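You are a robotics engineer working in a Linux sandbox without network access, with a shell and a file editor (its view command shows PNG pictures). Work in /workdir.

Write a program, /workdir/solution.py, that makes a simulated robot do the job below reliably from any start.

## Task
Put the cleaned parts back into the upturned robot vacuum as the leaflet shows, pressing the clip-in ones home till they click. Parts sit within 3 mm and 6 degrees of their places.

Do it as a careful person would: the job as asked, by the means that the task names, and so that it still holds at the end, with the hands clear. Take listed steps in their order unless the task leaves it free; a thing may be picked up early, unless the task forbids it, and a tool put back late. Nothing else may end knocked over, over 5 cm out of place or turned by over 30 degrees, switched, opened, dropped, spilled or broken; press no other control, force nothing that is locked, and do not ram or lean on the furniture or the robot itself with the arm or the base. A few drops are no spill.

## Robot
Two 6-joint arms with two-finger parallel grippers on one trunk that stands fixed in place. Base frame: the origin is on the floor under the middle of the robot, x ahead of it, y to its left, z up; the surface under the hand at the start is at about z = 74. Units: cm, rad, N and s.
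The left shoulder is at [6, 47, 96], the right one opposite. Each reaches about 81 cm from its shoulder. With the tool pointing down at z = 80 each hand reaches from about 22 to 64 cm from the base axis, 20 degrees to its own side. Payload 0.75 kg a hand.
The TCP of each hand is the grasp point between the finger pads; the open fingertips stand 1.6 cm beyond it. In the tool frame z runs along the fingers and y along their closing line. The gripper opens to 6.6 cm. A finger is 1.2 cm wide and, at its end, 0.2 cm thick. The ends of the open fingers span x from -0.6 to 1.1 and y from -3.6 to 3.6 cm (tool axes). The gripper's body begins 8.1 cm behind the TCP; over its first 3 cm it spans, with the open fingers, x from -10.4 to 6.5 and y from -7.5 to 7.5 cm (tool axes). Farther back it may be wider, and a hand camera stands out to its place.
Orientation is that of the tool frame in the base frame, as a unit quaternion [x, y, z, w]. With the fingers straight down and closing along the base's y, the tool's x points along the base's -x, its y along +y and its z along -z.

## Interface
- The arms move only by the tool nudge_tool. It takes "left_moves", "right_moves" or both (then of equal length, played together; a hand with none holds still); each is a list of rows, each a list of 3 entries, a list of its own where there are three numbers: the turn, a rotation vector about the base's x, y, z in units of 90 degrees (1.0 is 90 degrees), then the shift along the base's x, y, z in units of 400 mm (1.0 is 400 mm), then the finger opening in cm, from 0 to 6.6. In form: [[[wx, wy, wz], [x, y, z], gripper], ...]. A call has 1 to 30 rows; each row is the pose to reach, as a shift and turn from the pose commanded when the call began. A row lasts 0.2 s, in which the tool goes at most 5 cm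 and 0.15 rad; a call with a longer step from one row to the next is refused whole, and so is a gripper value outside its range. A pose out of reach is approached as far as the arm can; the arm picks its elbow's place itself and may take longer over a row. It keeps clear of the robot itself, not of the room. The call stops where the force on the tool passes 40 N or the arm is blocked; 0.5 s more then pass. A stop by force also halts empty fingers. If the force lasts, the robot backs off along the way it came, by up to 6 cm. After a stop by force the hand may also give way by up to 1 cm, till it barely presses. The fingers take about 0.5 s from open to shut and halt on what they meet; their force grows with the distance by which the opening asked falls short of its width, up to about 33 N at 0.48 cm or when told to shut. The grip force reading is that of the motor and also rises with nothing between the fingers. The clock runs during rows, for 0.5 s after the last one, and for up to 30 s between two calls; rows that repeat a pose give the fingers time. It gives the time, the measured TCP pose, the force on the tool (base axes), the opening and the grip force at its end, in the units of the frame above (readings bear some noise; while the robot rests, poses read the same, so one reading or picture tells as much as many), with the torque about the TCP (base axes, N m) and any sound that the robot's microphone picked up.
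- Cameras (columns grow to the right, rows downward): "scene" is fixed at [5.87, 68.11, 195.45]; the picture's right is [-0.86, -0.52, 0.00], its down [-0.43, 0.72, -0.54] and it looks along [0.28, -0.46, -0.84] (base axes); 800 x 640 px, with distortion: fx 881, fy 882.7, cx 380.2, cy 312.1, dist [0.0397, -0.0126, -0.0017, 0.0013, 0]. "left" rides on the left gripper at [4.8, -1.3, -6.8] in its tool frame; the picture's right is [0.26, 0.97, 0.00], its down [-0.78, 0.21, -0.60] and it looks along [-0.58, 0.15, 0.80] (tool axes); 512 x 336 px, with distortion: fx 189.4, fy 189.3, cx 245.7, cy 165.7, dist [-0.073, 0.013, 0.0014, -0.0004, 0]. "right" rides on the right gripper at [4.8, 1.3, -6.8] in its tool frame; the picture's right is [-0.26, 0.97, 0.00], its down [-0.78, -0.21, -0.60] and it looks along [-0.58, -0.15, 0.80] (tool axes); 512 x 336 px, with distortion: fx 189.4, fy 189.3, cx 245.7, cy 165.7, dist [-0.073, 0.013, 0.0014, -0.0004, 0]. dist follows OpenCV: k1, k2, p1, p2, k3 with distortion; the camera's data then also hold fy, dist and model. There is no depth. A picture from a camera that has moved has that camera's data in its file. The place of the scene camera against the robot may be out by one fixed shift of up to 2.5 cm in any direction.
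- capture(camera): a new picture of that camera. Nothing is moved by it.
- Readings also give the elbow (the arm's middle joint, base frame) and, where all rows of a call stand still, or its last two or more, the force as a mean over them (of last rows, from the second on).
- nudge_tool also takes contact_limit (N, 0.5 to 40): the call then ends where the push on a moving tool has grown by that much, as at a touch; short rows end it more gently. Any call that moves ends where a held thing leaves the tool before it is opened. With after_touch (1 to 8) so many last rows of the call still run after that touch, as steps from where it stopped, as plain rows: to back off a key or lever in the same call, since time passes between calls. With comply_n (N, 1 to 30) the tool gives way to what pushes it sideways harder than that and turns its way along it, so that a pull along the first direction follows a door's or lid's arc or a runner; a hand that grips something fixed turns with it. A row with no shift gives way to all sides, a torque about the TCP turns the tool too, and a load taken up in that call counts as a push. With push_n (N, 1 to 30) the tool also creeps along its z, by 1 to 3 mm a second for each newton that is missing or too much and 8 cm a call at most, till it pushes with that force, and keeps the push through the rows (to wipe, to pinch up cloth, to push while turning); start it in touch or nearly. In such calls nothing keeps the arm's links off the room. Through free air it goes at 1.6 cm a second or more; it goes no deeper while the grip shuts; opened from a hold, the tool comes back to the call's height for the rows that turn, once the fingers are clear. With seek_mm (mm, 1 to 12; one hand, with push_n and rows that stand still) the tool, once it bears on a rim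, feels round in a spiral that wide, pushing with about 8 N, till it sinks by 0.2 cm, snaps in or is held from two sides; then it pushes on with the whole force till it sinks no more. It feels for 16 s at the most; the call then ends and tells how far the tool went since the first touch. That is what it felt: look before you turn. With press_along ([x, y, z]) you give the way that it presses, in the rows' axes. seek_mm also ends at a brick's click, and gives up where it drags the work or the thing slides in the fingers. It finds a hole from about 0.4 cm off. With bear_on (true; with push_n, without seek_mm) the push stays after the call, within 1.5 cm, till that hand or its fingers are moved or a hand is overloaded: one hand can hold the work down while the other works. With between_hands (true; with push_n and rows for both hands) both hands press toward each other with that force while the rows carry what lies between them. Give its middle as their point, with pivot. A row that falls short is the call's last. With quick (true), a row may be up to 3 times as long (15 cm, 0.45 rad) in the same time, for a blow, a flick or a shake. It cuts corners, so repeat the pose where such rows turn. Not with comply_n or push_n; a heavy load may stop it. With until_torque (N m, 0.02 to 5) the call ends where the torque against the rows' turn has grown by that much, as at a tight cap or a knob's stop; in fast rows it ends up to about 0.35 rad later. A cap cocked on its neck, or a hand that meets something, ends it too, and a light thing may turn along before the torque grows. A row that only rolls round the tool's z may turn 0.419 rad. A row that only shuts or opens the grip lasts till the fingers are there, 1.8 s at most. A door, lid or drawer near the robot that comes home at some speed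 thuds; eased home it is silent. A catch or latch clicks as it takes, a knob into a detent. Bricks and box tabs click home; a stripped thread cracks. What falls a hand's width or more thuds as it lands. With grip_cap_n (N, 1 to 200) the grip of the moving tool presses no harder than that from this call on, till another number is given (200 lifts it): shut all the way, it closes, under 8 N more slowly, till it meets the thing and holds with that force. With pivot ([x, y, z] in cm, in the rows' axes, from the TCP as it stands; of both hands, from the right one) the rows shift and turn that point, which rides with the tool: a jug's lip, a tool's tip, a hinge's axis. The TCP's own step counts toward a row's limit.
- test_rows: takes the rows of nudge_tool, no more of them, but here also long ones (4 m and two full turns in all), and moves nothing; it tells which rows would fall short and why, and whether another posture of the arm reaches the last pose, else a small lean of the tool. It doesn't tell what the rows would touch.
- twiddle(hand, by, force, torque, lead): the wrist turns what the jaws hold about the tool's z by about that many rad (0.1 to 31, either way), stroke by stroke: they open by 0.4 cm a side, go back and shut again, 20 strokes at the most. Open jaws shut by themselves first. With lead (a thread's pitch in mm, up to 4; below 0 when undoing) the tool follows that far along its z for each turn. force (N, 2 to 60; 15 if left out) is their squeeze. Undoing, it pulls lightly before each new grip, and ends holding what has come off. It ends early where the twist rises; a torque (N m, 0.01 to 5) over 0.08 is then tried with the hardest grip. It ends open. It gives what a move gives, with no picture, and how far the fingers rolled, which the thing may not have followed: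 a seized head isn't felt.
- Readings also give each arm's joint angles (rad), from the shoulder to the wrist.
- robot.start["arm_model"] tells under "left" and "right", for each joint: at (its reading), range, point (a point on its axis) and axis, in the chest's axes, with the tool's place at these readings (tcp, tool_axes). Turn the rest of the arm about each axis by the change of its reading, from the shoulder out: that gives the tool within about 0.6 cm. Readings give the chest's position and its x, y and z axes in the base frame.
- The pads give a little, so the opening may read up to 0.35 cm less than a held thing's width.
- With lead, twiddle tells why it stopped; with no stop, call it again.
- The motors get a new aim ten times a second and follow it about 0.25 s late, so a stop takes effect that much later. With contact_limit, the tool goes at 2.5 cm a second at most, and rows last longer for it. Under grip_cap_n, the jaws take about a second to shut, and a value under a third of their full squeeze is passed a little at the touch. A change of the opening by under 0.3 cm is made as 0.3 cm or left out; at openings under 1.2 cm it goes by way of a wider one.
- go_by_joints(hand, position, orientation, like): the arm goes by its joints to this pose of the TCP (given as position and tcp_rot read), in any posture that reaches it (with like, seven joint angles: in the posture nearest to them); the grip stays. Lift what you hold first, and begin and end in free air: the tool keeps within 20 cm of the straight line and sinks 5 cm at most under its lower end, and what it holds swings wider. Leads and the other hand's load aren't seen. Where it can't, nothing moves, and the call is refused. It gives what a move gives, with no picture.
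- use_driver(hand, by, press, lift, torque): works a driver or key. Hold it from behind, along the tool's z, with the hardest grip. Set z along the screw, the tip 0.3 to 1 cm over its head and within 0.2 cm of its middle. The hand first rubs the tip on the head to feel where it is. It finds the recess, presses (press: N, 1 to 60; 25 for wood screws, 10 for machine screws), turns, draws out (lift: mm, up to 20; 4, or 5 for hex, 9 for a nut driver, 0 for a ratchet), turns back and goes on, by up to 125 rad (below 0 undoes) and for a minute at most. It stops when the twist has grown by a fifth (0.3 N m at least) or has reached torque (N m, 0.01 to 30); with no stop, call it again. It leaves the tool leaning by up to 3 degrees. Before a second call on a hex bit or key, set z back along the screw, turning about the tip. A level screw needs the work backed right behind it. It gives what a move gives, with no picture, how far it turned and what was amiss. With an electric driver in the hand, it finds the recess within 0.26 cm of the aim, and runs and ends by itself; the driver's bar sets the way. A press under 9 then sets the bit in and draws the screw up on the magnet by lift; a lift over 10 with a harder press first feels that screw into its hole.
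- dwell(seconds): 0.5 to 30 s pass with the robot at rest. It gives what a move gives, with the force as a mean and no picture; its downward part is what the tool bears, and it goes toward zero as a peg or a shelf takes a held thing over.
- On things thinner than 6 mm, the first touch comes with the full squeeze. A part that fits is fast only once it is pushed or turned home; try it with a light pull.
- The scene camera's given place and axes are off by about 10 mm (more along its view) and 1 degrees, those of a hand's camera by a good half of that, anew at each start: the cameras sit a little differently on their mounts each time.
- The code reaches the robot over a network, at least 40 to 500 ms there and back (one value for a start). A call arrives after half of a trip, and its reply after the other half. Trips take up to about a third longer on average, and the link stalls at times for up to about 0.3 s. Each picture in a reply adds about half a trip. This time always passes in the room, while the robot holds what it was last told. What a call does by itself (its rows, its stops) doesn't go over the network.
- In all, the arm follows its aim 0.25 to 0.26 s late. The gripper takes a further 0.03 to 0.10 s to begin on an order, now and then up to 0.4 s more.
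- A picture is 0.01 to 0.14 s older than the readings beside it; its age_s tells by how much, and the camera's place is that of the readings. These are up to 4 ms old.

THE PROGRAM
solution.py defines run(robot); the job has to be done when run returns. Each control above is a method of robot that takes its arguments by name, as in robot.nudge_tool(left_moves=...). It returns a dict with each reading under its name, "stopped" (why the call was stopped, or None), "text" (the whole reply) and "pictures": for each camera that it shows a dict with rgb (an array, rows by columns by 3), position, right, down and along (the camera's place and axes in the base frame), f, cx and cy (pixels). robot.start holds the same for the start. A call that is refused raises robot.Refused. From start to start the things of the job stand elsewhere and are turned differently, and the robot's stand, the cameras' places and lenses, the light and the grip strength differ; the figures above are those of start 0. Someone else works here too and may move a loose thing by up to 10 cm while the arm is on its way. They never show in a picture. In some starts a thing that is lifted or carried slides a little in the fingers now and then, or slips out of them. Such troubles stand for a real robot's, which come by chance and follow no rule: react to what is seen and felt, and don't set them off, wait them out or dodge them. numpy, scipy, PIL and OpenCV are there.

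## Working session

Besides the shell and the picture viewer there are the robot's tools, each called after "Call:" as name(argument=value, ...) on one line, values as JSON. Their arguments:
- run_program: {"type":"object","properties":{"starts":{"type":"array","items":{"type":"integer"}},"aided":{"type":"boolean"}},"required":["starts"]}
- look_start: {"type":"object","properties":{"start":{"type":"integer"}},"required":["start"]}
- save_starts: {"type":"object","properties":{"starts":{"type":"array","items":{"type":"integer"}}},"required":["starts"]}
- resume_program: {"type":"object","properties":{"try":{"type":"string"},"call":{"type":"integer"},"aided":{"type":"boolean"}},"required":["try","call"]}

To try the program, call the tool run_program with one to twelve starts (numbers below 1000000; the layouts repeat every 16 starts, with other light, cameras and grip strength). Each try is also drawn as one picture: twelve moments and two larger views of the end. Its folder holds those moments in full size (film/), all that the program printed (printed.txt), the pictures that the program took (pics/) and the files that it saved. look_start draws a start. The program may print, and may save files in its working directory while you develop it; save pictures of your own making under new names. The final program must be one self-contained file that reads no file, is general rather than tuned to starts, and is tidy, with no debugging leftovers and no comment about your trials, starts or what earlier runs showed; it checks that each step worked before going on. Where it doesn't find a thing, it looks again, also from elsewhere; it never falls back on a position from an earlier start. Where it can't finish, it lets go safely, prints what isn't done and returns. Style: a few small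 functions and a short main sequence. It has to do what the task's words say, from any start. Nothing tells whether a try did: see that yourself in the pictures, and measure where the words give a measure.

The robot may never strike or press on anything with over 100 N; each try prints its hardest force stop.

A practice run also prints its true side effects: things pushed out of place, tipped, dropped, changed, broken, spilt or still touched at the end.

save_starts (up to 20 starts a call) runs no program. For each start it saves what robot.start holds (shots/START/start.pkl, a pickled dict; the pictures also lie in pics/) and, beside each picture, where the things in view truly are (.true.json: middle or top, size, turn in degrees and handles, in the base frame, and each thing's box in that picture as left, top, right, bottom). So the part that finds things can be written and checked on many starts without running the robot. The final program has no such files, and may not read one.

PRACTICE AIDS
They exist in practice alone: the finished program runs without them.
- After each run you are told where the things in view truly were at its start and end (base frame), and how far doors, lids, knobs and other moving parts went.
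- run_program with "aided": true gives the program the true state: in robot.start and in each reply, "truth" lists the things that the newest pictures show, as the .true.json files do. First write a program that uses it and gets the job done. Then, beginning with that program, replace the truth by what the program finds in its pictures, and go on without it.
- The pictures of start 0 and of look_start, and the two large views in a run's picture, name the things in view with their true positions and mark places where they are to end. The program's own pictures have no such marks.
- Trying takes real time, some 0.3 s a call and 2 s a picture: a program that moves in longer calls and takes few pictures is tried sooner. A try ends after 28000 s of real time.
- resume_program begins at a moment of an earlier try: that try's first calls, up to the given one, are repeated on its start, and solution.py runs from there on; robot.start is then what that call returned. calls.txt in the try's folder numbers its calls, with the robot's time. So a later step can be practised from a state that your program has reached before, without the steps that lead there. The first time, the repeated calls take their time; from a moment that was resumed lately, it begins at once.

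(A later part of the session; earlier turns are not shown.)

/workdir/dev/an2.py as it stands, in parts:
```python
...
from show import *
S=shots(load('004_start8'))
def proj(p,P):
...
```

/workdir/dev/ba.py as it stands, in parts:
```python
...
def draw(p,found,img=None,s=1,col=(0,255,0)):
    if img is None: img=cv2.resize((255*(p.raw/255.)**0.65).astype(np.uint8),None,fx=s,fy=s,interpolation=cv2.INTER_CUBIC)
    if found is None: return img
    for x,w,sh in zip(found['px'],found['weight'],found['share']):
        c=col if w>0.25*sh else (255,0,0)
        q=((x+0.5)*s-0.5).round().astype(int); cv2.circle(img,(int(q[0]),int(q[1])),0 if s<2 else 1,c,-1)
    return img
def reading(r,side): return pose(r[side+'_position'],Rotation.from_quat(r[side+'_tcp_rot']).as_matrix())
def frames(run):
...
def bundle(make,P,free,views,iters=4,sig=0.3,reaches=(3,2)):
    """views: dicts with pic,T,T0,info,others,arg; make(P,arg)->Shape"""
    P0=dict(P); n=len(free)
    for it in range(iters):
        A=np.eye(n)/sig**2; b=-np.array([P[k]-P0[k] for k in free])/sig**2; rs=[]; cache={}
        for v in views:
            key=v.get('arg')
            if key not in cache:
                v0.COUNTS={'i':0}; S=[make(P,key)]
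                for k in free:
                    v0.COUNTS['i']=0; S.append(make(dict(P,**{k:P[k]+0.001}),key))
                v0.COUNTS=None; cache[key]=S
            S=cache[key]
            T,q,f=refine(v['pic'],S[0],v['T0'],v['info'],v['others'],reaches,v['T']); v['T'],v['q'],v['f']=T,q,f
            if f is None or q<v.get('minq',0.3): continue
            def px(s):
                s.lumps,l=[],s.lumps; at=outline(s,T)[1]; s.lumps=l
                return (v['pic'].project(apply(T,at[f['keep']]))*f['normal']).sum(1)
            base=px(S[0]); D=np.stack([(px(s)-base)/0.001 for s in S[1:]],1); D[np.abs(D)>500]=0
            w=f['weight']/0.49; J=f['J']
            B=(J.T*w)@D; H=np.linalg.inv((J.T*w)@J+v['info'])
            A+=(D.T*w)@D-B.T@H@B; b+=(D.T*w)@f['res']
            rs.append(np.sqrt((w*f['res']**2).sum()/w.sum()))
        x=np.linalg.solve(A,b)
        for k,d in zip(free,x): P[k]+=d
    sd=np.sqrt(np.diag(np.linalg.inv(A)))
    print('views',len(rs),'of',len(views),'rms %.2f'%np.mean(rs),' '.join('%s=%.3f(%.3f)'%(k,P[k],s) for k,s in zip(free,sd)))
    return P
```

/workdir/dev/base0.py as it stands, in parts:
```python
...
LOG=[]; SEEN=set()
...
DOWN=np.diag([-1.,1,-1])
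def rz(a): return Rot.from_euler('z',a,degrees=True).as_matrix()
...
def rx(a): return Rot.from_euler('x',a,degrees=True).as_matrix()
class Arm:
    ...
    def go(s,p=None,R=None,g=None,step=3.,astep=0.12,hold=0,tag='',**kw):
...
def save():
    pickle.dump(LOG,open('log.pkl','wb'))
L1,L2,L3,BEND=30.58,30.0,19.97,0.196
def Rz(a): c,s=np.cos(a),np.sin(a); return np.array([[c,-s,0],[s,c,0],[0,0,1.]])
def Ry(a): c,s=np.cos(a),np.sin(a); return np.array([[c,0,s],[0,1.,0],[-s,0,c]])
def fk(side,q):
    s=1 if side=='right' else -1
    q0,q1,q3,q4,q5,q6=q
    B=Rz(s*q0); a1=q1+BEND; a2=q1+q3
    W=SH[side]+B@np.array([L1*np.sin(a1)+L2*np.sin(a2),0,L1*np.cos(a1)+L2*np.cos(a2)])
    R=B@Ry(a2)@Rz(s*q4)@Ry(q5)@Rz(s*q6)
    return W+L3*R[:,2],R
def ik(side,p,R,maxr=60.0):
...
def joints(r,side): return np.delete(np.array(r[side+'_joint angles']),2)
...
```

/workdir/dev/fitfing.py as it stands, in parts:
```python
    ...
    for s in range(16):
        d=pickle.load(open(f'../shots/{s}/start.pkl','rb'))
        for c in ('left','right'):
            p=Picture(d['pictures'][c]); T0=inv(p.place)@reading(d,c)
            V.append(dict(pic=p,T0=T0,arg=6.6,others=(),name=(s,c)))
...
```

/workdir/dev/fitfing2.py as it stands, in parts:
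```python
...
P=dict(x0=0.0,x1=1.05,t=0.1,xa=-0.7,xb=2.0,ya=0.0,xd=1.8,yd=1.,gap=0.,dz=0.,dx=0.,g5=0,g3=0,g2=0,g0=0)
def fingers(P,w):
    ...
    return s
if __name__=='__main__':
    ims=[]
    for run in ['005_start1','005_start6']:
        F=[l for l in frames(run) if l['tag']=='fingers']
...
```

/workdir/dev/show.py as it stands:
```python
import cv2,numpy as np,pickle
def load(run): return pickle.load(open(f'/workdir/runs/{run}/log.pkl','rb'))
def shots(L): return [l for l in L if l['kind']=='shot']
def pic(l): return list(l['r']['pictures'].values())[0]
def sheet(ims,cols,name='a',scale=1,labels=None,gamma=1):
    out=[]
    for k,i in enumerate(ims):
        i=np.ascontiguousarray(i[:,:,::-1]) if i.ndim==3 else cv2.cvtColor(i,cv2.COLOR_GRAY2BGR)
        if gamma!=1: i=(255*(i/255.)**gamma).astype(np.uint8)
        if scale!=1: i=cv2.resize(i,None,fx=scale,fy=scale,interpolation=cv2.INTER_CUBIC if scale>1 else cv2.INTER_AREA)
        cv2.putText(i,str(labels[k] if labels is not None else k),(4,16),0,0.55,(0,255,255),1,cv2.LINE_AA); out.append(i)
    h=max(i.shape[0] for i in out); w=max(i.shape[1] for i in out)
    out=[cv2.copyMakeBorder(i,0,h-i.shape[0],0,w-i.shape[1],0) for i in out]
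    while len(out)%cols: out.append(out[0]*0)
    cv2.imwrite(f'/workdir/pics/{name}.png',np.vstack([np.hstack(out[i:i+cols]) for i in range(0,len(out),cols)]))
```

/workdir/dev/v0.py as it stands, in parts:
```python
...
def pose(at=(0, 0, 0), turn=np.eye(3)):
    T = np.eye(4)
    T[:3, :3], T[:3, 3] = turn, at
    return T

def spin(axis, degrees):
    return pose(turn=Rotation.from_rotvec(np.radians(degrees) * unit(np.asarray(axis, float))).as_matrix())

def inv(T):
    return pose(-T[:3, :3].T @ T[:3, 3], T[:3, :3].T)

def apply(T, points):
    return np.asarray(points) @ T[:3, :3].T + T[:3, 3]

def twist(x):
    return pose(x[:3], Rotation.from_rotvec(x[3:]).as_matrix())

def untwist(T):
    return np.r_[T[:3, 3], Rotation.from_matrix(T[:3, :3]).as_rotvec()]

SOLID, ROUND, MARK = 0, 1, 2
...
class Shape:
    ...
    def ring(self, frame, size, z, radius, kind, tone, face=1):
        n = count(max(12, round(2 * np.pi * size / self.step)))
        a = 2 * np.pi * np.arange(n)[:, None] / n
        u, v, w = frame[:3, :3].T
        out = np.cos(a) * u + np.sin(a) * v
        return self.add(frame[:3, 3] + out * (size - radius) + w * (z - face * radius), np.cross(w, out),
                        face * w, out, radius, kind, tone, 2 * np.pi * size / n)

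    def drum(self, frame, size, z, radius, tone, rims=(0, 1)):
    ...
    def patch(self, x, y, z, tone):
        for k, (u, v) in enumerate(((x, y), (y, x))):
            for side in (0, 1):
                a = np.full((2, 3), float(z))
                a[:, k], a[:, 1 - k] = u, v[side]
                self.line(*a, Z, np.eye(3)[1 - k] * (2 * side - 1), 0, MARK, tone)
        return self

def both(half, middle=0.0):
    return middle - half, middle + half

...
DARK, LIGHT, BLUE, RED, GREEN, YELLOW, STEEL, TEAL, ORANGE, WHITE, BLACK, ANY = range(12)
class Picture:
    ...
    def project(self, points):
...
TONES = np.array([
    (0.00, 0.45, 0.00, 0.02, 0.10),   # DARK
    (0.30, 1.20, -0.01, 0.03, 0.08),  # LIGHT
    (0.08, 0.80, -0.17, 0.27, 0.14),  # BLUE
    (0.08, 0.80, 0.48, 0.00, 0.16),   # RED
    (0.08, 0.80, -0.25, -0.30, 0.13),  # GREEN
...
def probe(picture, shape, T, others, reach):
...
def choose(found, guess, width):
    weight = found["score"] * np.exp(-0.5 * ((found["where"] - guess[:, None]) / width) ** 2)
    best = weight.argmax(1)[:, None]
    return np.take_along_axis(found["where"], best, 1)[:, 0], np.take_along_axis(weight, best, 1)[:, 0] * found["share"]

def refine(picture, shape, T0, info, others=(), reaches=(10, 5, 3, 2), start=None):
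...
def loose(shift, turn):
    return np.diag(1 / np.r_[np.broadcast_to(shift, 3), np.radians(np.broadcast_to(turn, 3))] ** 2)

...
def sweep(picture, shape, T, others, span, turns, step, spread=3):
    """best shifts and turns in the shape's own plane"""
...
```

View /workdir/pics/a.png

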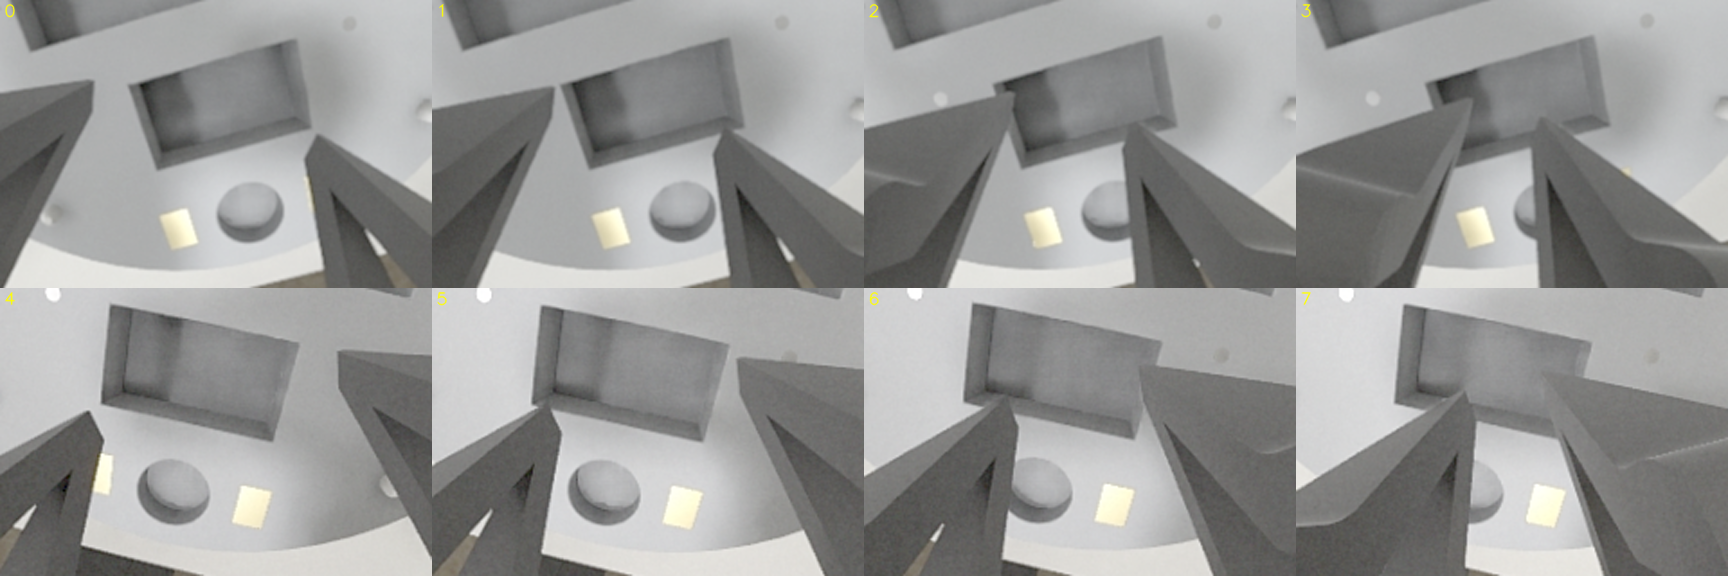

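```bash
cd /workdir/dev; cat > fitfing3.py <<'EOF'
from fitfing2 import *
V=[]
for s in range(16):
    d=pickle.load(open(f'../shots/{s}/start.pkl','rb'))
    for c in ('left','right'):
        p=Picture(d['pictures'][c]); T0=inv(p.place)@reading(d,c)
        V.append(dict(pic=p,T0=T0,w=6.6,g=(s,c)))
for run in ['005_start1','005_start6']:
    for l in frames(run):
        if l['tag']=='fingers': V.append(dict(pic=l['pic'],T0=inv(l['mount']),w=l['w'],g=(int(run[9:]),l['side'])))
P.update(x0=0,x1=1.03,xa=-0.68,xb=2.0,xd=1.67,yd=0.8,gap=0.05)
G={}
for v in V[:32]:
    S=fingers(P,6.6); best=[]
    for o in [(x,y,0) for x in (-.6,0,.6) for y in (-.6,0,.6)]:
        T,q,f=refine(v['pic'],S,v['T0'],loose(0.5,0.6),(),(14,10,6,3),v['T0']@pose(o)); best.append((q,T))
    G[v['g']]=untwist(inv(v['T0'])@max(best,key=lambda b:b[0])[1])
keys=list(P); gk=list(G); P0=dict(P)
for it,reach in enumerate([8,8,8,6,6,4,4,3,3,2]):
    n=len(keys)+6*len(gk); A=np.zeros((n,n)); b=np.zeros(n); rs=[]
    for i,k in enumerate(keys): A[i,i]+=1/0.3**2; b[i]-=(P[k]-P0[k])/0.3**2
    for j,g in enumerate(gk):
        sl=slice(len(keys)+6*j,len(keys)+6*j+6); A[sl,sl]+=loose(0.5,0.6); b[sl]-=loose(0.5,0.6)@G[g]
    cache={}
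    for v in V:
        if v['w']<1 and it<4: continue
        if v['w'] not in cache:
            v0.COUNTS={'i':0}; S=[fingers(P,v['w'])]
            for k in keys: v0.COUNTS['i']=0; S.append(fingers(dict(P,**{k:P[k]+0.001}),v['w']))
            v0.COUNTS=None; cache[v['w']]=S
        S=cache[v['w']]; T=v['T0']@twist(G[v['g']])
        f=probe(v['pic'],S[0],T,(),reach); where,w=choose(f,np.zeros(len(f['px'])),0.4*reach+0.2); f['weight']=w; v['f']=f
        px=lambda s:(v['pic'].project(apply(T,s.rows[f['keep'],:3]))*f['normal']).sum(1)
        J=np.zeros((len(w),n)); J[:,:len(keys)]=np.stack([(px(s)-px(S[0]))/0.001 for s in S[1:]],1)
        j=len(keys)+6*gk.index(v['g']); J[:,j:j+6]=f['J']
        A+=(J.T*w)@J/0.25; b+=(J.T*w)@where/0.25; rs.append(np.sqrt((w*where**2).sum()/w.sum())); v['q']=w.sum()/f['share'].sum()
    x=np.linalg.solve(A,b)
    for i,k in enumerate(keys): P[k]+=x[i]
    for j,g in enumerate(gk): G[g]=G[g]+x[len(keys)+6*j:][:6]
sd=np.sqrt(np.diag(np.linalg.inv(A)))
print(np.mean(rs),' '.join('%s=%.3f(%.3f)'%(k,P[k],s) for k,s in zip(keys,sd)))
a=np.array(list(G.values()))*[1,1,1,57,57,57]; print(a[::2].mean(0),a[1::2].mean(0),a.std(0)); print(np.array([v['q'] for v in V]).round(2))
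sheet([draw(v['pic'],v['f'],s=2)[140:440,250:750] for v in V[32:41]],3)
EOF
python3 fitfing3.py
```

```text
0.3533716151026648 x0=-0.065(0.081) x1=0.971(0.078) t=0.197(0.020) xa=-1.458(0.083) xb=1.777(0.078) ya=0.370(0.010) xd=1.480(0.078) yd=1.257(0.028) gap=0.196(0.032) dz=0.064(0.013) dx=-0.016(0.006) g5=-0.052(0.008) g3=-0.090(0.015) g2=-0.125(0.022) g0=0.467(0.028)
[-0.079 -0.126  0.185  0.256  0.023  0.15 ] [-0.15  -0.02   0.502 -0.035 -0.031  0.038] [0.512 0.435 0.734 0.4   0.365 0.494]
[0.79 0.79 0.35 0.22 0.83 0.81 0.79 0.79 0.8  0.83 0.82 0.8  0.52 0.23 0.83 0.74 0.84 0.83 0.75 0.78 0.82 0.77 0.83 0.79 0.82 0.79 0.83 0.71 0.79 0.65 0.74 0.79 0.72 0.7  0.72 0.56 0.03 0.8  0.84
 0.74 0.66 0.05 0.8  0.75 0.6  0.51 0.04 0.34 0.51 0.65 0.42 0.03]
```

View /workdir/pics/a.png

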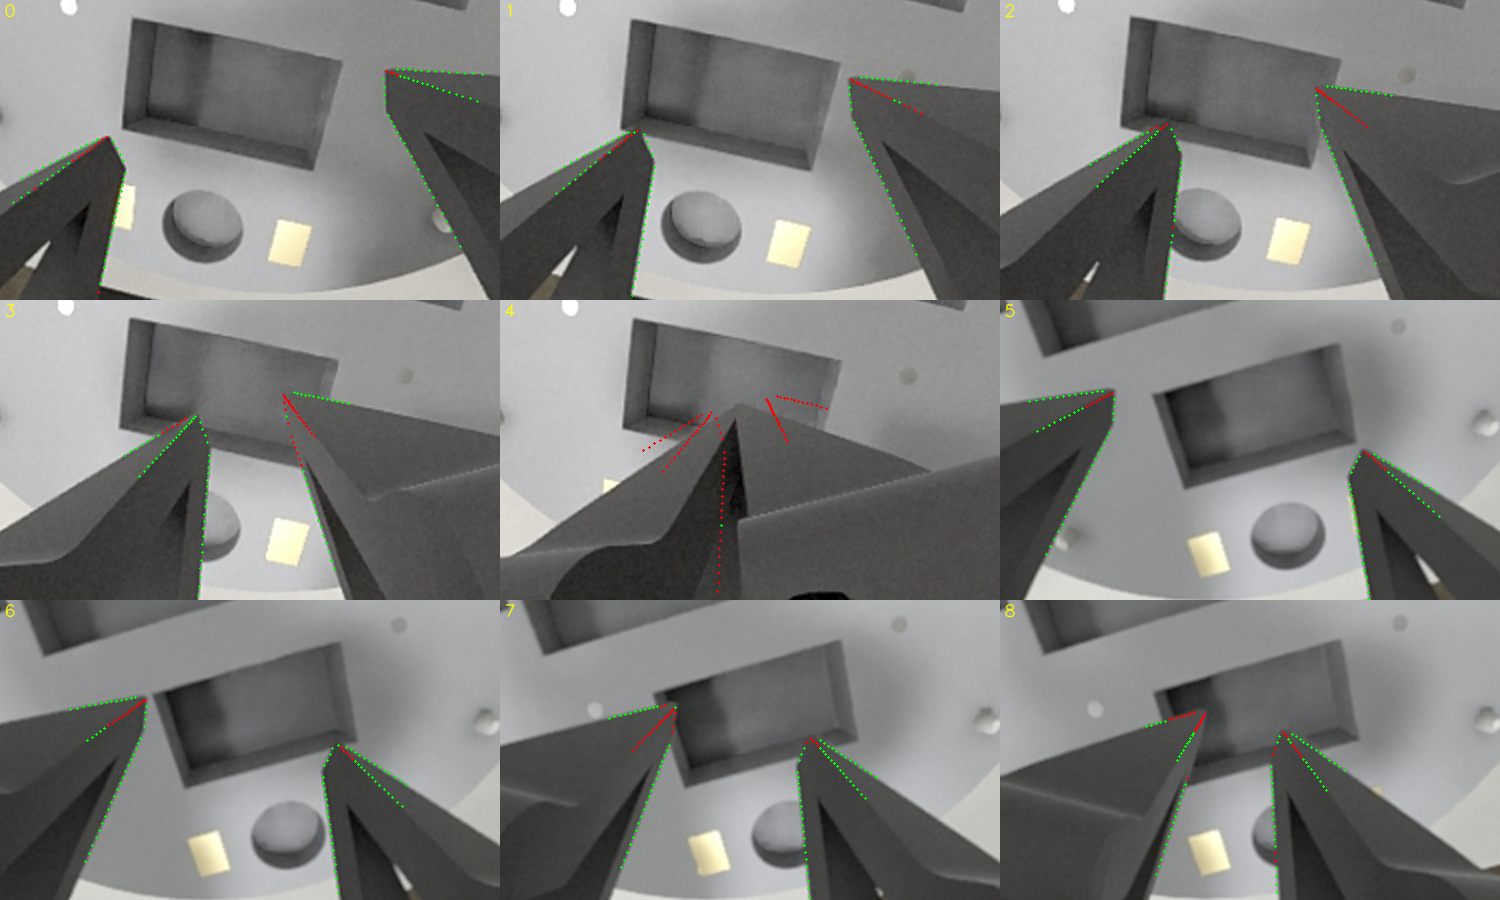

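```bash
cd /workdir/dev; sed -i "s/^keys=list(P); gk/P.update(x0=-0.05,x1=0.95,t=0.19,xa=-1.4,xb=1.75,ya=0.35,xd=1.45,yd=1.2,gap=0.0); keys=[k for k in P if k not in ('g5','g3','g2','g0','dz','dx')]; gk/; s/^P.update(x0=0,x1=1.03.*/P.update(x0=-0.05,x1=0.95,t=0.19,xa=-1.4,xb=1.75,ya=0.35,xd=1.45,yd=1.2,gap=0.0)/; s/if v\['w'\]<1 and it<4: continue/v['q']=0\n        if v['w']<1: continue/; s/V\[32:41\]/V[32:36]/" fitfing3.py; echo "pickle.dump((P,G),open('fing.pkl','wb'))" >> fitfing3.py; python3 fitfing3.py
cat > fitvac.py <<'EOF'
from ba import *
import fitfing2
FP,FG=pickle.load(open('fing.pkl','rb'))
def fing(w):
    s=Shape()
    from scipy.spatial import ConvexHull
    for k in (-1,1):
        for pts in ([(-0.05,0,1.6),(0.95,0,1.6),(-0.05,.2,1.6),(0.95,.2,1.6),(-2.6,0,-6),(2.4,.6,-6),(2.,2.2,-3),(-1.7,2.2,-3)],
                    [(2.,.4,-1.9),(2.,2.2,-1.9),(2.6,0.4,-3.5),(3.2,2.3,-3.5),(2.6,0.4,-7),(3.2,2.3,-7),(-2,0,-7),(-2,2.3,-7),(-2,2.2,-2)]):
            e=ConvexHull((np.array(pts)+[0,w/2,0])*[1,k,1]).equations; s.lumps.append(np.c_[e[:,:3],-e[:,3]])
    return s
P=dict(R=15.2,cx=6.15,c0=6.2,c1=12.1,rx=7.15,r0=-2.9,r1=0.,r2=0.25,r3=3.3,w0=9.55,w1=13.1,wa=-3.95,wb=4.1,g0=7.55,g1=8.3,ga=-1.1,gb=1.35,bx=3.75,b0=-9.2,b1=-5.2,
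       ky=-12.35,kr=1.62,p0=2.8,p1=4.2,pa=-13.3,pb=-11.4,s0=11.5,s1=13.1,sa=-7.,sb=-6.,l0=7.35,l1=10.4,la=6.1,lb=9.9,px=8.9,py=-9.9,pr=0.35,ph=1.0,hs=0.02)
def vac(P,_=None):
    s=Shape(0.4)
    s.patch(both(P['cx']),(P['c0'],P['c1']),0,DARK).patch(both(P['rx']),(P['r0'],P['r1']),0,DARK).patch(both(P['rx']),(P['r2'],P['r3']),0,DARK)
    s.patch(both(P['bx']),(P['b0'],P['b1']),0,DARK).patch((P['l0'],P['l1']),(P['la'],P['lb']),0,WHITE)
    s.ring(pose((0,P['ky'],0)),P['kr'],0,0,MARK,DARK).ring(pose(),P['R'],0,0,MARK,LIGHT)
    for k in (-1,1):
        m=lambda a,b:sorted((k*P[a],k*P[b]))
        s.patch(m('w0','w1'),(P['wa'],P['wb']),0,DARK).patch(m('g0','g1'),(P['ga'],P['gb']),0,DARK).patch(m('s0','s1'),(P['sa'],P['sb']),P['hs'],DARK).patch(m('p0','p1'),(P['pa'],P['pb']),P['hs'],ANY)
        s.drum(pose((k*P['px'],P['py'],0)),P['pr'],(0,P['ph']),0.1,ANY,rims=(1,))
    return s
TONES[DARK]=(0,0.6,0,0.02,0.1); TONES[WHITE]=(0.4,1.6,0,0,0.08); TONES[LIGHT]=(0.15,1.2,-0.01,0.03,0.08)
if __name__=='__main__':
    V=[]
    for run in ['004_start8','005_start1','005_start6']:
        for l in frames(run):
            if l['tag']!='vac': continue
            t=l['read']['truth'][0]; W=pose(t['centre'][:2]+[80.6])@spin(Z,t['yaw'])
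            mount=l['mount']@inv(twist(FG[(int(run[9:]),l['side'])]))
            mount=inv(inv(l['mount'])@twist(FG[(int(run[9:]),l['side'])]))
            T0=inv(l['tool']@mount)@W; oth=[(fing(6.6),inv(mount),0.1)]
            S=vac(P); c=sweep(l['pic'],S,T0,oth,3,[-3,0,3],0.3,5)
            T,q,f=max((refine(l['pic'],S,U,loose(1.5,4),oth,(12,8,5,3)) for U in c),key=lambda r:r[1])
            V.append(dict(pic=l['pic'],T0=T0,T=T,info=loose(3,6),others=oth,l=l,W=W,mount=mount))
    P=bundle(vac,P,[k for k in P if k!='R'],V,iters=6,sig=0.3,reaches=(4,3,2))
    for v in V:
        E=v['W']@inv(v['T'])@inv(v['mount']); print(v['l']['run'],v['l']['side'],'%.2f'%v['q'],(E[:3,3]-v['l']['tool'][:3,3]).round(2),Rotation.from_matrix(E[:3,:3]@v['l']['tool'][:3,:3].T).as_rotvec(degrees=True).round(1))
    sheet([draw(v['pic'],v['f']) for v in V[::5][:9]],3)
    pickle.dump((P,[dict(run=v['l']['run'],side=v['l']['side'],q=v['q'],T=v['T'],mount=v['mount'],read=v['l']['read'],W=v['W'],tool=v['l']['tool']) for v in V]),open('vac.pkl','wb'))
EOF
time python3 fitvac.py
```

```text
0.280088260840324 x0=0.037(0.074) x1=1.017(0.074) t=0.192(0.018) xa=-1.373(0.075) xb=1.818(0.074) ya=0.378(0.009) xd=1.521(0.074) yd=1.264(0.025) gap=0.005(0.005)
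[ 0.06  -0.194 -0.221  0.209  0.033  0.027] [-0.004  0.045  0.088 -0.045 -0.063 -0.015] [0.516 0.415 0.76  0.319 0.375 0.322]
[0.78 0.79 0.32 0.23 0.82 0.8  0.79 0.79 0.8  0.82 0.81 0.79 0.24 0.22 0.83 0.74 0.84 0.83 0.76 0.78 0.82 0.77 0.83 0.8  0.82 0.78 0.83 0.71 0.77 0.76 0.74 0.79 0.7  0.65 0.68 0.54 0.   0.76 0.83
 0.75 0.69 0.   0.78 0.72 0.59 0.48 0.   0.72 0.76 0.79 0.76 0.  ]
views 45 of 45 rms 0.19 cx=6.126(0.004) c0=6.381(0.005) c1=12.211(0.005) rx=7.126(0.003) r0=-2.641(0.005) r1=0.338(0.006) r2=0.626(0.006) r3=3.616(0.005) w0=9.606(0.003) w1=13.040(0.003) wa=-3.535(0.006) wb=4.503(0.006) g0=7.647(0.004) g1=8.390(0.004) ga=-0.729(0.009) gb=1.698(0.010) bx=3.711(0.003) b0=-9.044(0.005) b1=-5.006(0.006) ky=-12.429(0.005) kr=1.665(0.002) p0=2.927(0.008) p1=4.301(0.009) pa=-13.219(0.010) pb=-11.231(0.011) s0=11.628(0.008) s1=13.212(0.008) sa=-6.407(0.008) sb=-5.426(0.008) l0=7.222(0.014) l1=10.073(0.009) la=6.214(0.010) lb=10.055(0.011) px=9.048(0.012) py=-9.714(0.012) pr=0.262(0.008) ph=0.882(0.019) hs=0.052(0.007)
004_start8 left 0.73 [-0.04 -0.03 -0.03] [-1.8  2.2  0.2]
004_start8 left 0.73 [ 0.02  0.05 -0.06] [-1.9  1.7 -0.1]
004_start8 left 0.79 [-0.13 -0.15 -0.11] [-1.4  2.   0.1]
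004_start8 left 0.76 [-0.28  0.27 -0.13] [-1.5  1.6 -0.1]
004_start8 left 0.78 [ 0.03  0.05 -0.12] [-1.3  2.   0.2]
004_start8 left 0.75 [-0.32  0.21 -0.34] [-1.   1.6 -0. ]
004_start8 left 0.81 [-0.35  0.21 -0.31] [-0.8  1.6  0.2]
004_start8 left 0.76 [-0.32  0.22 -0.28] [-0.6  1.7  0.3]
004_start8 left 0.72 [ 0.12  0.15 -0.09] [-1.1  1.7  0.2]
004_start8 left 0.78 [ 0.12  0.24 -0.23] [-0.8  2.   0.4]
005_start1 right 0.70 [-0.1   0.02  0.05] [ 2.2  1.8 -2.1]
005_start1 right 0.73 [ 0.28 -0.06 -0.16] [ 1.7  2.2 -3.1]
005_start1 right 0.67 [ 0.28 -0.2  -0.19] [ 1.1  2.3 -3.3]
005_start1 right 0.70 [ 0.2   0.01 -0.23] [ 1.1  1.8 -3.2]
005_start1 right 0.71 [ 0.26 -0.2  -0.24] [ 1.5  1.9 -3.1]
005_start1 right 0.72 [ 0.05  0.15 -0.27] [ 1.9  1.5 -3.2]
005_start1 right 0.69 [-0.12 -0.49 -0.27] [ 1.8  2.2 -3.2]
005_start1 right 0.78 [ 0.38 -0.07 -0.24] [ 1.6  1.8 -3.5]
005_start1 right 0.71 [-0.19 -0.43 -0.49] [ 2.5  2.1 -3.1]
005_start1 right 0.78 [-0.12 -0.43 -0.47] [ 2.2  2.3 -3.4]
005_start1 right 0.75 [-0.13 -0.4  -0.45] [ 2.   2.4 -3.6]
005_start1 left 0.69 [-0.08 -0.29 -0.24] [-0.6 -0.6  0.9]
005_start1 left 0.78 [-0.24 -0.08 -0.35] [-0.2  0.1  0.7]
005_start6 right 0.67 [-0.2   0.51 -0.53] [-1.6 -1.7 -5.3]
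005_start6 right 0.68 [ 0.26  0.65 -0.17] [-0.  -2.4 -4. ]
005_start6 right 0.64 [ 0.39  0.44 -0.38] [-1.1 -2.8 -4. ]
005_start6 right 0.62 [ 0.37  0.37 -0.67] [-2.6 -3.3 -3.5]
005_start6 right 0.69 [ 0.4   0.22 -0.44] [-2.3 -2.5 -3.8]
005_start6 right 0.67 [ 0.06  0.59 -0.44] [-0.9 -3.1 -3.9]
005_start6 right 0.72 [ 0.08  0.02 -0.36] [-1.3 -1.9 -4. ]
005_start6 right 0.77 [ 0.25  0.58 -0.31] [-0.8 -2.5 -3.8]
005_start6 right 0.65 [-0.25  0.29 -0.3 ] [ 1.  -1.6 -3.4]
005_start6 right 0.73 [-0.26  0.33 -0.33] [ 1.2 -1.4 -3.3]
005_start6 right 0.74 [-0.29  0.4  -0.32] [ 1.5 -1.3 -3. ]
005_start6 left 0.72 [-0.15 -0.41 -0.1 ] [-2.5 -0.3  0.5]
005_start6 left 0.70 [-0.1  -0.44 -0.15] [-1.6 -0.1  0.3]
005_start6 left 0.65 [ 0.02 -0.35 -0.28] [-1.3  0.2  0.4]
005_start6 left 0.68 [ 0.04 -0.45 -0.33] [-1.5 -0.3  0.6]
005_start6 left 0.78 [ 0.15 -0.36 -0.29] [-1.5 -0.4  0.5]
005_start6 left 0.74 [-0.15 -0.52 -0.23] [-2.1 -0.4  0.6]
005_start6 left 0.75 [-0.02 -0.12 -0.29] [-1.4  0.4  0.4]
005_start6 left 0.76 [ 0.02 -0.44 -0.18] [-1.7 -0.4  0.5]
005_start6 left 0.71 [-0.25 -0.12 -0.3 ] [-1.9  0.5  0.1]
005_start6 left 0.80 [-0.31 -0.08 -0.28] [-1.7  0.8  0.1]
005_start6 left 0.76 [-0.39 -0.04 -0.33] [-1.7  1.   0.2]
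real	0m13.387s
user	0m14.354s
sys	0m0.464s
```

View /workdir/pics/a.png

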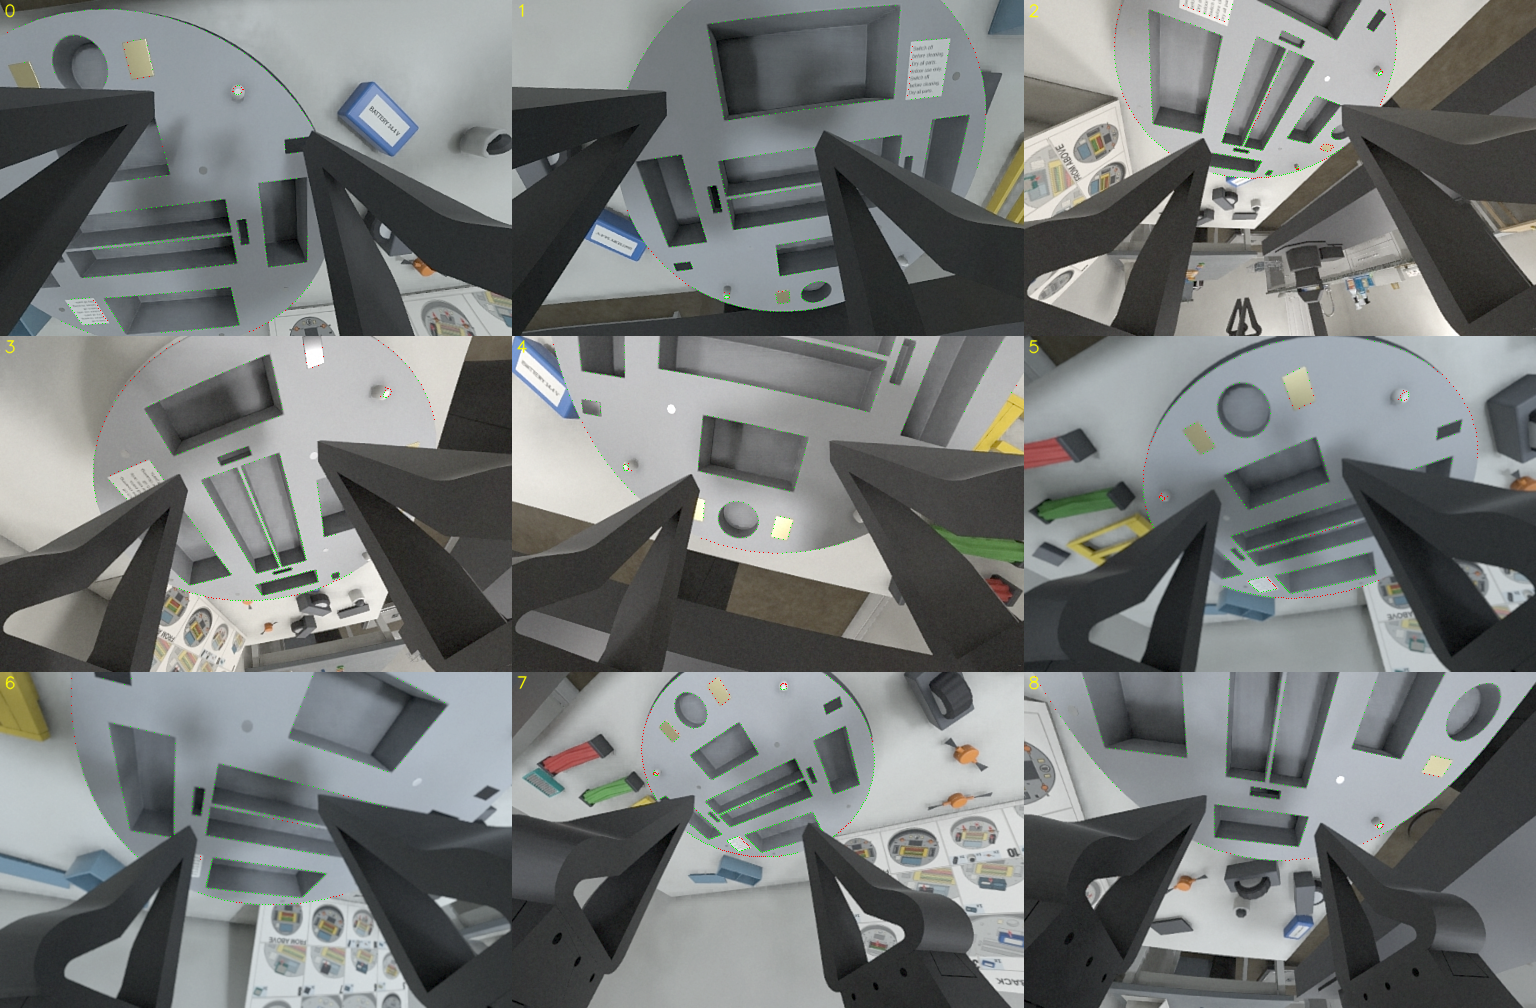

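```bash
cd /workdir/dev; cat > fitarm.py <<'EOF'
exec(open('base0.py').read())
from v0 import *
from scipy.optimize import least_squares
np.set_printoptions(precision=2,suppress=True,linewidth=200)
P,V=pickle.load(open('vac.pkl','rb'))
groups={}
for v in V: groups.setdefault((v['run'],v['side']),[]).append(v)
def grav(side,q):
    a1=q[1]+BEND; a2=q[1]+q[2]; p,R=fk(side,q); th=q[0]*(1 if side=='right' else -1); rad=np.array([np.cos(th),np.sin(th),0])
    hand=R@np.array([-1.5,0,7.])
    t5=hand@rad; t3=t5+45*np.sin(a2); t1=t3+60*np.sin(a1)
    s=1 if side=='right' else -1
    F=Rz(th)@Ry(a2); ax4=F[:,2]*s; ax5=(F@Rz(s*q[3]))[:,1]
    tq=np.cross(hand,[0,0,-1.])
    return np.array([0,t1/100,t3/50,tq@ax4/7,tq@ax5/7,0])
for key,vs in groups.items():
    if len(vs)<5: continue
    side=key[1]
    for model in ('off','off+tool','off+tool+grav'):
        def res(x):
            W=vs[0]['W']@twist(np.r_[x[6:9],0,0,x[9]]); out=[]
            for v in vs:
                q=ik(side,v['tool'][:3,3],v['tool'][:3,:3],61) 
                if q is None: q=joints(v['read'],side)
                p,R=fk(side,q+x[:6]+x[16:22]*grav(side,q)); E=pose(p,R)@twist(x[10:16])
                M=W@inv(v['T'])@inv(v['mount'])
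                out.append(np.r_[(M[:3,3]-E[:3,3])/0.1,Rotation.from_matrix(M[:3,:3]@E[:3,:3].T).as_rotvec(degrees=True)/0.3])
            pr=np.r_[x[:6]/0.05,x[6:9]/[.05,.05,.5],x[9]/0.01,x[10:16]/(np.array([.3,.3,.3,.02,.02,.02]) if 'tool' in model else 1e-5),x[16:]/(0.03 if 'grav' in model else 1e-5)]
            return np.r_[np.ravel(out),pr]
        r=least_squares(res,np.zeros(22)); e=r.fun[:-22].reshape(-1,6)*[.1,.1,.1,.3,.3,.3]
        print(key,model,'rms',np.sqrt((e**2).mean(0)),'off',np.degrees(r.x[:6]),'z %.2f'%r.x[8],'tool',r.x[10:13],np.degrees(r.x[13:16]),np.degrees(r.x[17:21]))
EOF
python3 fitarm.py
```

```text
('004_start8', 'left') off rms [0.16 0.1  0.07 0.13 0.23 0.06] off [-0.68 -0.49  0.36  2.33  0.03 -0.96] z 0.43 tool [-0.  0. -0.] [0. 0. 0.] [ 0. -0. -0. -0.]
('004_start8', 'left') off+tool rms [0.02 0.04 0.03 0.08 0.06 0.05] off [-0.66 -0.59  0.68  2.29 -0.21 -0.96] z 0.30 tool [-0.2   0.07  0.04] [0.21 0.14 0.15] [ 0.  0.  0. -0.]
('004_start8', 'left') off+tool+grav rms [0.02 0.03 0.02 0.07 0.07 0.05] off [-0.67 -1.21  0.5   2.29 -0.22 -1.01] z 0.30 tool [-0.19  0.07  0.02] [0.21 0.15 0.16] [ 0.65  0.23  0.14 -0.22]
('005_start1', 'right') off rms [0.23 0.16 0.07 0.25 0.2  0.07] off [-1.12  0.29  0.06  2.75 -0.02  1.58] z 0.01 tool [-0. -0. -0.] [0. 0. 0.] [-0. -0. -0. -0.]
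('005_start1', 'right') off+tool rms [0.02 0.03 0.04 0.09 0.06 0.03] off [-1.19  0.04 -0.07  2.82  0.39  0.95] z 0.19 tool [-0.28 -0.07  0.09] [0.35 0.01 0.15] [ 0.  0.  0. -0.]
('005_start1', 'right') off+tool+grav rms [0.01 0.03 0.03 0.06 0.06 0.02] off [-1.19 -0.49 -0.19  2.83  0.47  0.96] z 0.28 tool [-0.28 -0.07  0.05] [0.36 0.04 0.15] [ 0.55  0.14 -0.08 -0.31]
('005_start6', 'right') off rms [0.22 0.2  0.09 0.51 0.51 0.12] off [ 1.03  0.7  -0.25 -2.69 -0.98  5.38] z -0.09 tool [-0.  0. -0.] [ 0. -0.  0.] [-0. -0. -0. -0.]
('005_start6', 'right') off+tool rms [0.01 0.02 0.03 0.06 0.06 0.04] off [ 0.97  0.34 -0.27 -2.56 -0.64  4.24] z 0.22 tool [-0.31  0.03  0.01] [ 0.7  -0.26  0.68] [-0.  0. -0.  0.]
('005_start6', 'right') off+tool+grav rms [0.02 0.02 0.02 0.05 0.06 0.03] off [ 0.96  0.67 -0.16 -2.56 -0.67  4.25] z 0.23 tool [-0.3   0.03 -0.03] [ 0.7  -0.24  0.68] [-0.29 -0.15 -0.27 -0.01]
('005_start6', 'left') off rms [0.15 0.15 0.06 0.3  0.36 0.07] off [-0.17 -0.38  0.88  1.3  -1.81 -0.33] z 0.17 tool [-0. -0. -0.] [-0. -0.  0.] [-0. -0. -0. -0.]
('005_start6', 'left') off+tool rms [0.02 0.02 0.02 0.06 0.04 0.04] off [-0.19 -0.5   0.81  1.33 -1.58 -0.34] z 0.31 tool [-0.2  -0.07 -0.02] [-0.33 -0.34  0.05] [ 0. -0. -0. -0.]
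('005_start6', 'left') off+tool+grav rms [0.02 0.02 0.02 0.07 0.04 0.04] off [-0.19 -0.69  0.92  1.34 -1.54 -0.34] z 0.35 tool [-0.2  -0.07 -0.04] [-0.33 -0.32  0.05] [ 0.21 -0.14 -0.06 -0.1 ]
```

```bash
cd /workdir
cat dev/base0.py > solution.py; cat >> solution.py <<'EOF'
import io,contextlib
def run(robot):
    A={s:Arm(robot,s) for s in ('left','right')}
    try:
      with contextlib.redirect_stdout(io.StringIO()):
        a=A['right']
        for P,R in [([40,-30,88],DOWN),([48,-6,87],rx(15)@rz(90)@DOWN)]:
            a.goj(P,R,zmin=90)
            for k in range(4):
                r=robot.dwell(seconds=1.5); LOG.append(dict(kind='move',tag='dwell',side='right',cp=a.cp.copy(),cR=a.cR.copy(),r=r))
            for k in range(3): a.go(hold=3,tag='still')
            for ax in range(3):
                for sg in [1]*5+[-1]*8:
                    a.go(a.cp+np.eye(3)[ax]*0.15*sg,tag='xyz'[ax]+'%+d'%sg)
            for ax,f in enumerate((rx,ry,rz)):
                for sg in [1]*4+[-1]*6:
                    a.go(R=f(0.6*sg)@a.cR,tag='r'+'xyz'[ax]+'%+d'%sg)
    finally: save()
EOF
```

```text
(no output)
```

Call:
run_program(starts=[0])

```text
start 0: the program ran to its end; ended at 205 s after 156 calls; force stops 0; side effects: none; picture: runs/006_start0/film.png
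truly, at the start (base frame, cm): robot vacuum middle [42.3, -1.5, 77.9], turned -87.0 degrees; battery pack middle [31.6, 22.7, 75.0], turned -61.0 degrees; brush roller middle [31.4, -32.2, 75.4], turned -92.0 degrees; brush roller middle [37.0, -26.5, 75.4], turned -90.0 degrees; foam filter middle [67.3, -42.0, 74.6], turned 9.0 degrees; pleated filter middle [31.6, -52.1, 74.7], turned -48.0 degrees; battery cover middle [49.2, 39.7, 74.5], turned -89.0 degrees; drive wheel unit middle [52.5, 19.6, 76.7], turned -85.0 degrees; drive wheel unit middle [41.8, 22.1, 75.6], turned 86.0 degrees; swivel caster middle [39.1, 34.2, 75.7], turned 125.0 degrees; side brush middle [57.6, 28.0, 74.8], turned 88.0 degrees; side brush middle [55.7, 40.5, 74.8], turned -92.0 degrees; roller guard middle [49.2, -28.8, 75.2], turned -79.0 degrees; dust cassette middle [72.2, -25.0, 76.0], turned 137.0 degrees; cassette lid middle [45.6, -49.5, 74.5], turned 121.0 degrees; leaflet middle [74.1, 28.9, 87.3], turned -93.0 degrees
truly, at the end (base frame, cm): robot vacuum middle [42.3, -1.5, 77.9], turned -87.0 degrees; battery pack middle [31.6, 22.7, 75.0], turned -61.0 degrees; brush roller middle [31.4, -32.2, 75.4], turned -92.0 degrees; brush roller middle [37.0, -26.5, 75.4], turned -90.0 degrees; foam filter middle [67.3, -42.0, 74.6], turned 9.0 degrees; pleated filter middle [31.6, -52.1, 74.7], turned -48.0 degrees; battery cover middle [49.2, 39.7, 74.5], turned -89.0 degrees; drive wheel unit middle [52.5, 19.6, 76.7], turned -85.0 degrees; drive wheel unit middle [41.8, 22.1, 75.6], turned 86.0 degrees; swivel caster middle [39.1, 34.2, 75.7], turned 125.0 degrees; side brush middle [57.6, 28.0, 74.8], turned 88.0 degrees; side brush middle [55.7, 40.5, 74.8], turned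 -92.0 degrees; roller guard middle [49.2, -28.8, 75.2], turned -79.0 degrees; dust cassette middle [72.2, -25.0, 76.0], turned 137.0 degrees; cassette lid middle [45.6, -49.5, 74.5], turned 121.0 degrees; leaflet middle [74.1, 28.9, 87.3], turned -93.0 degrees
```

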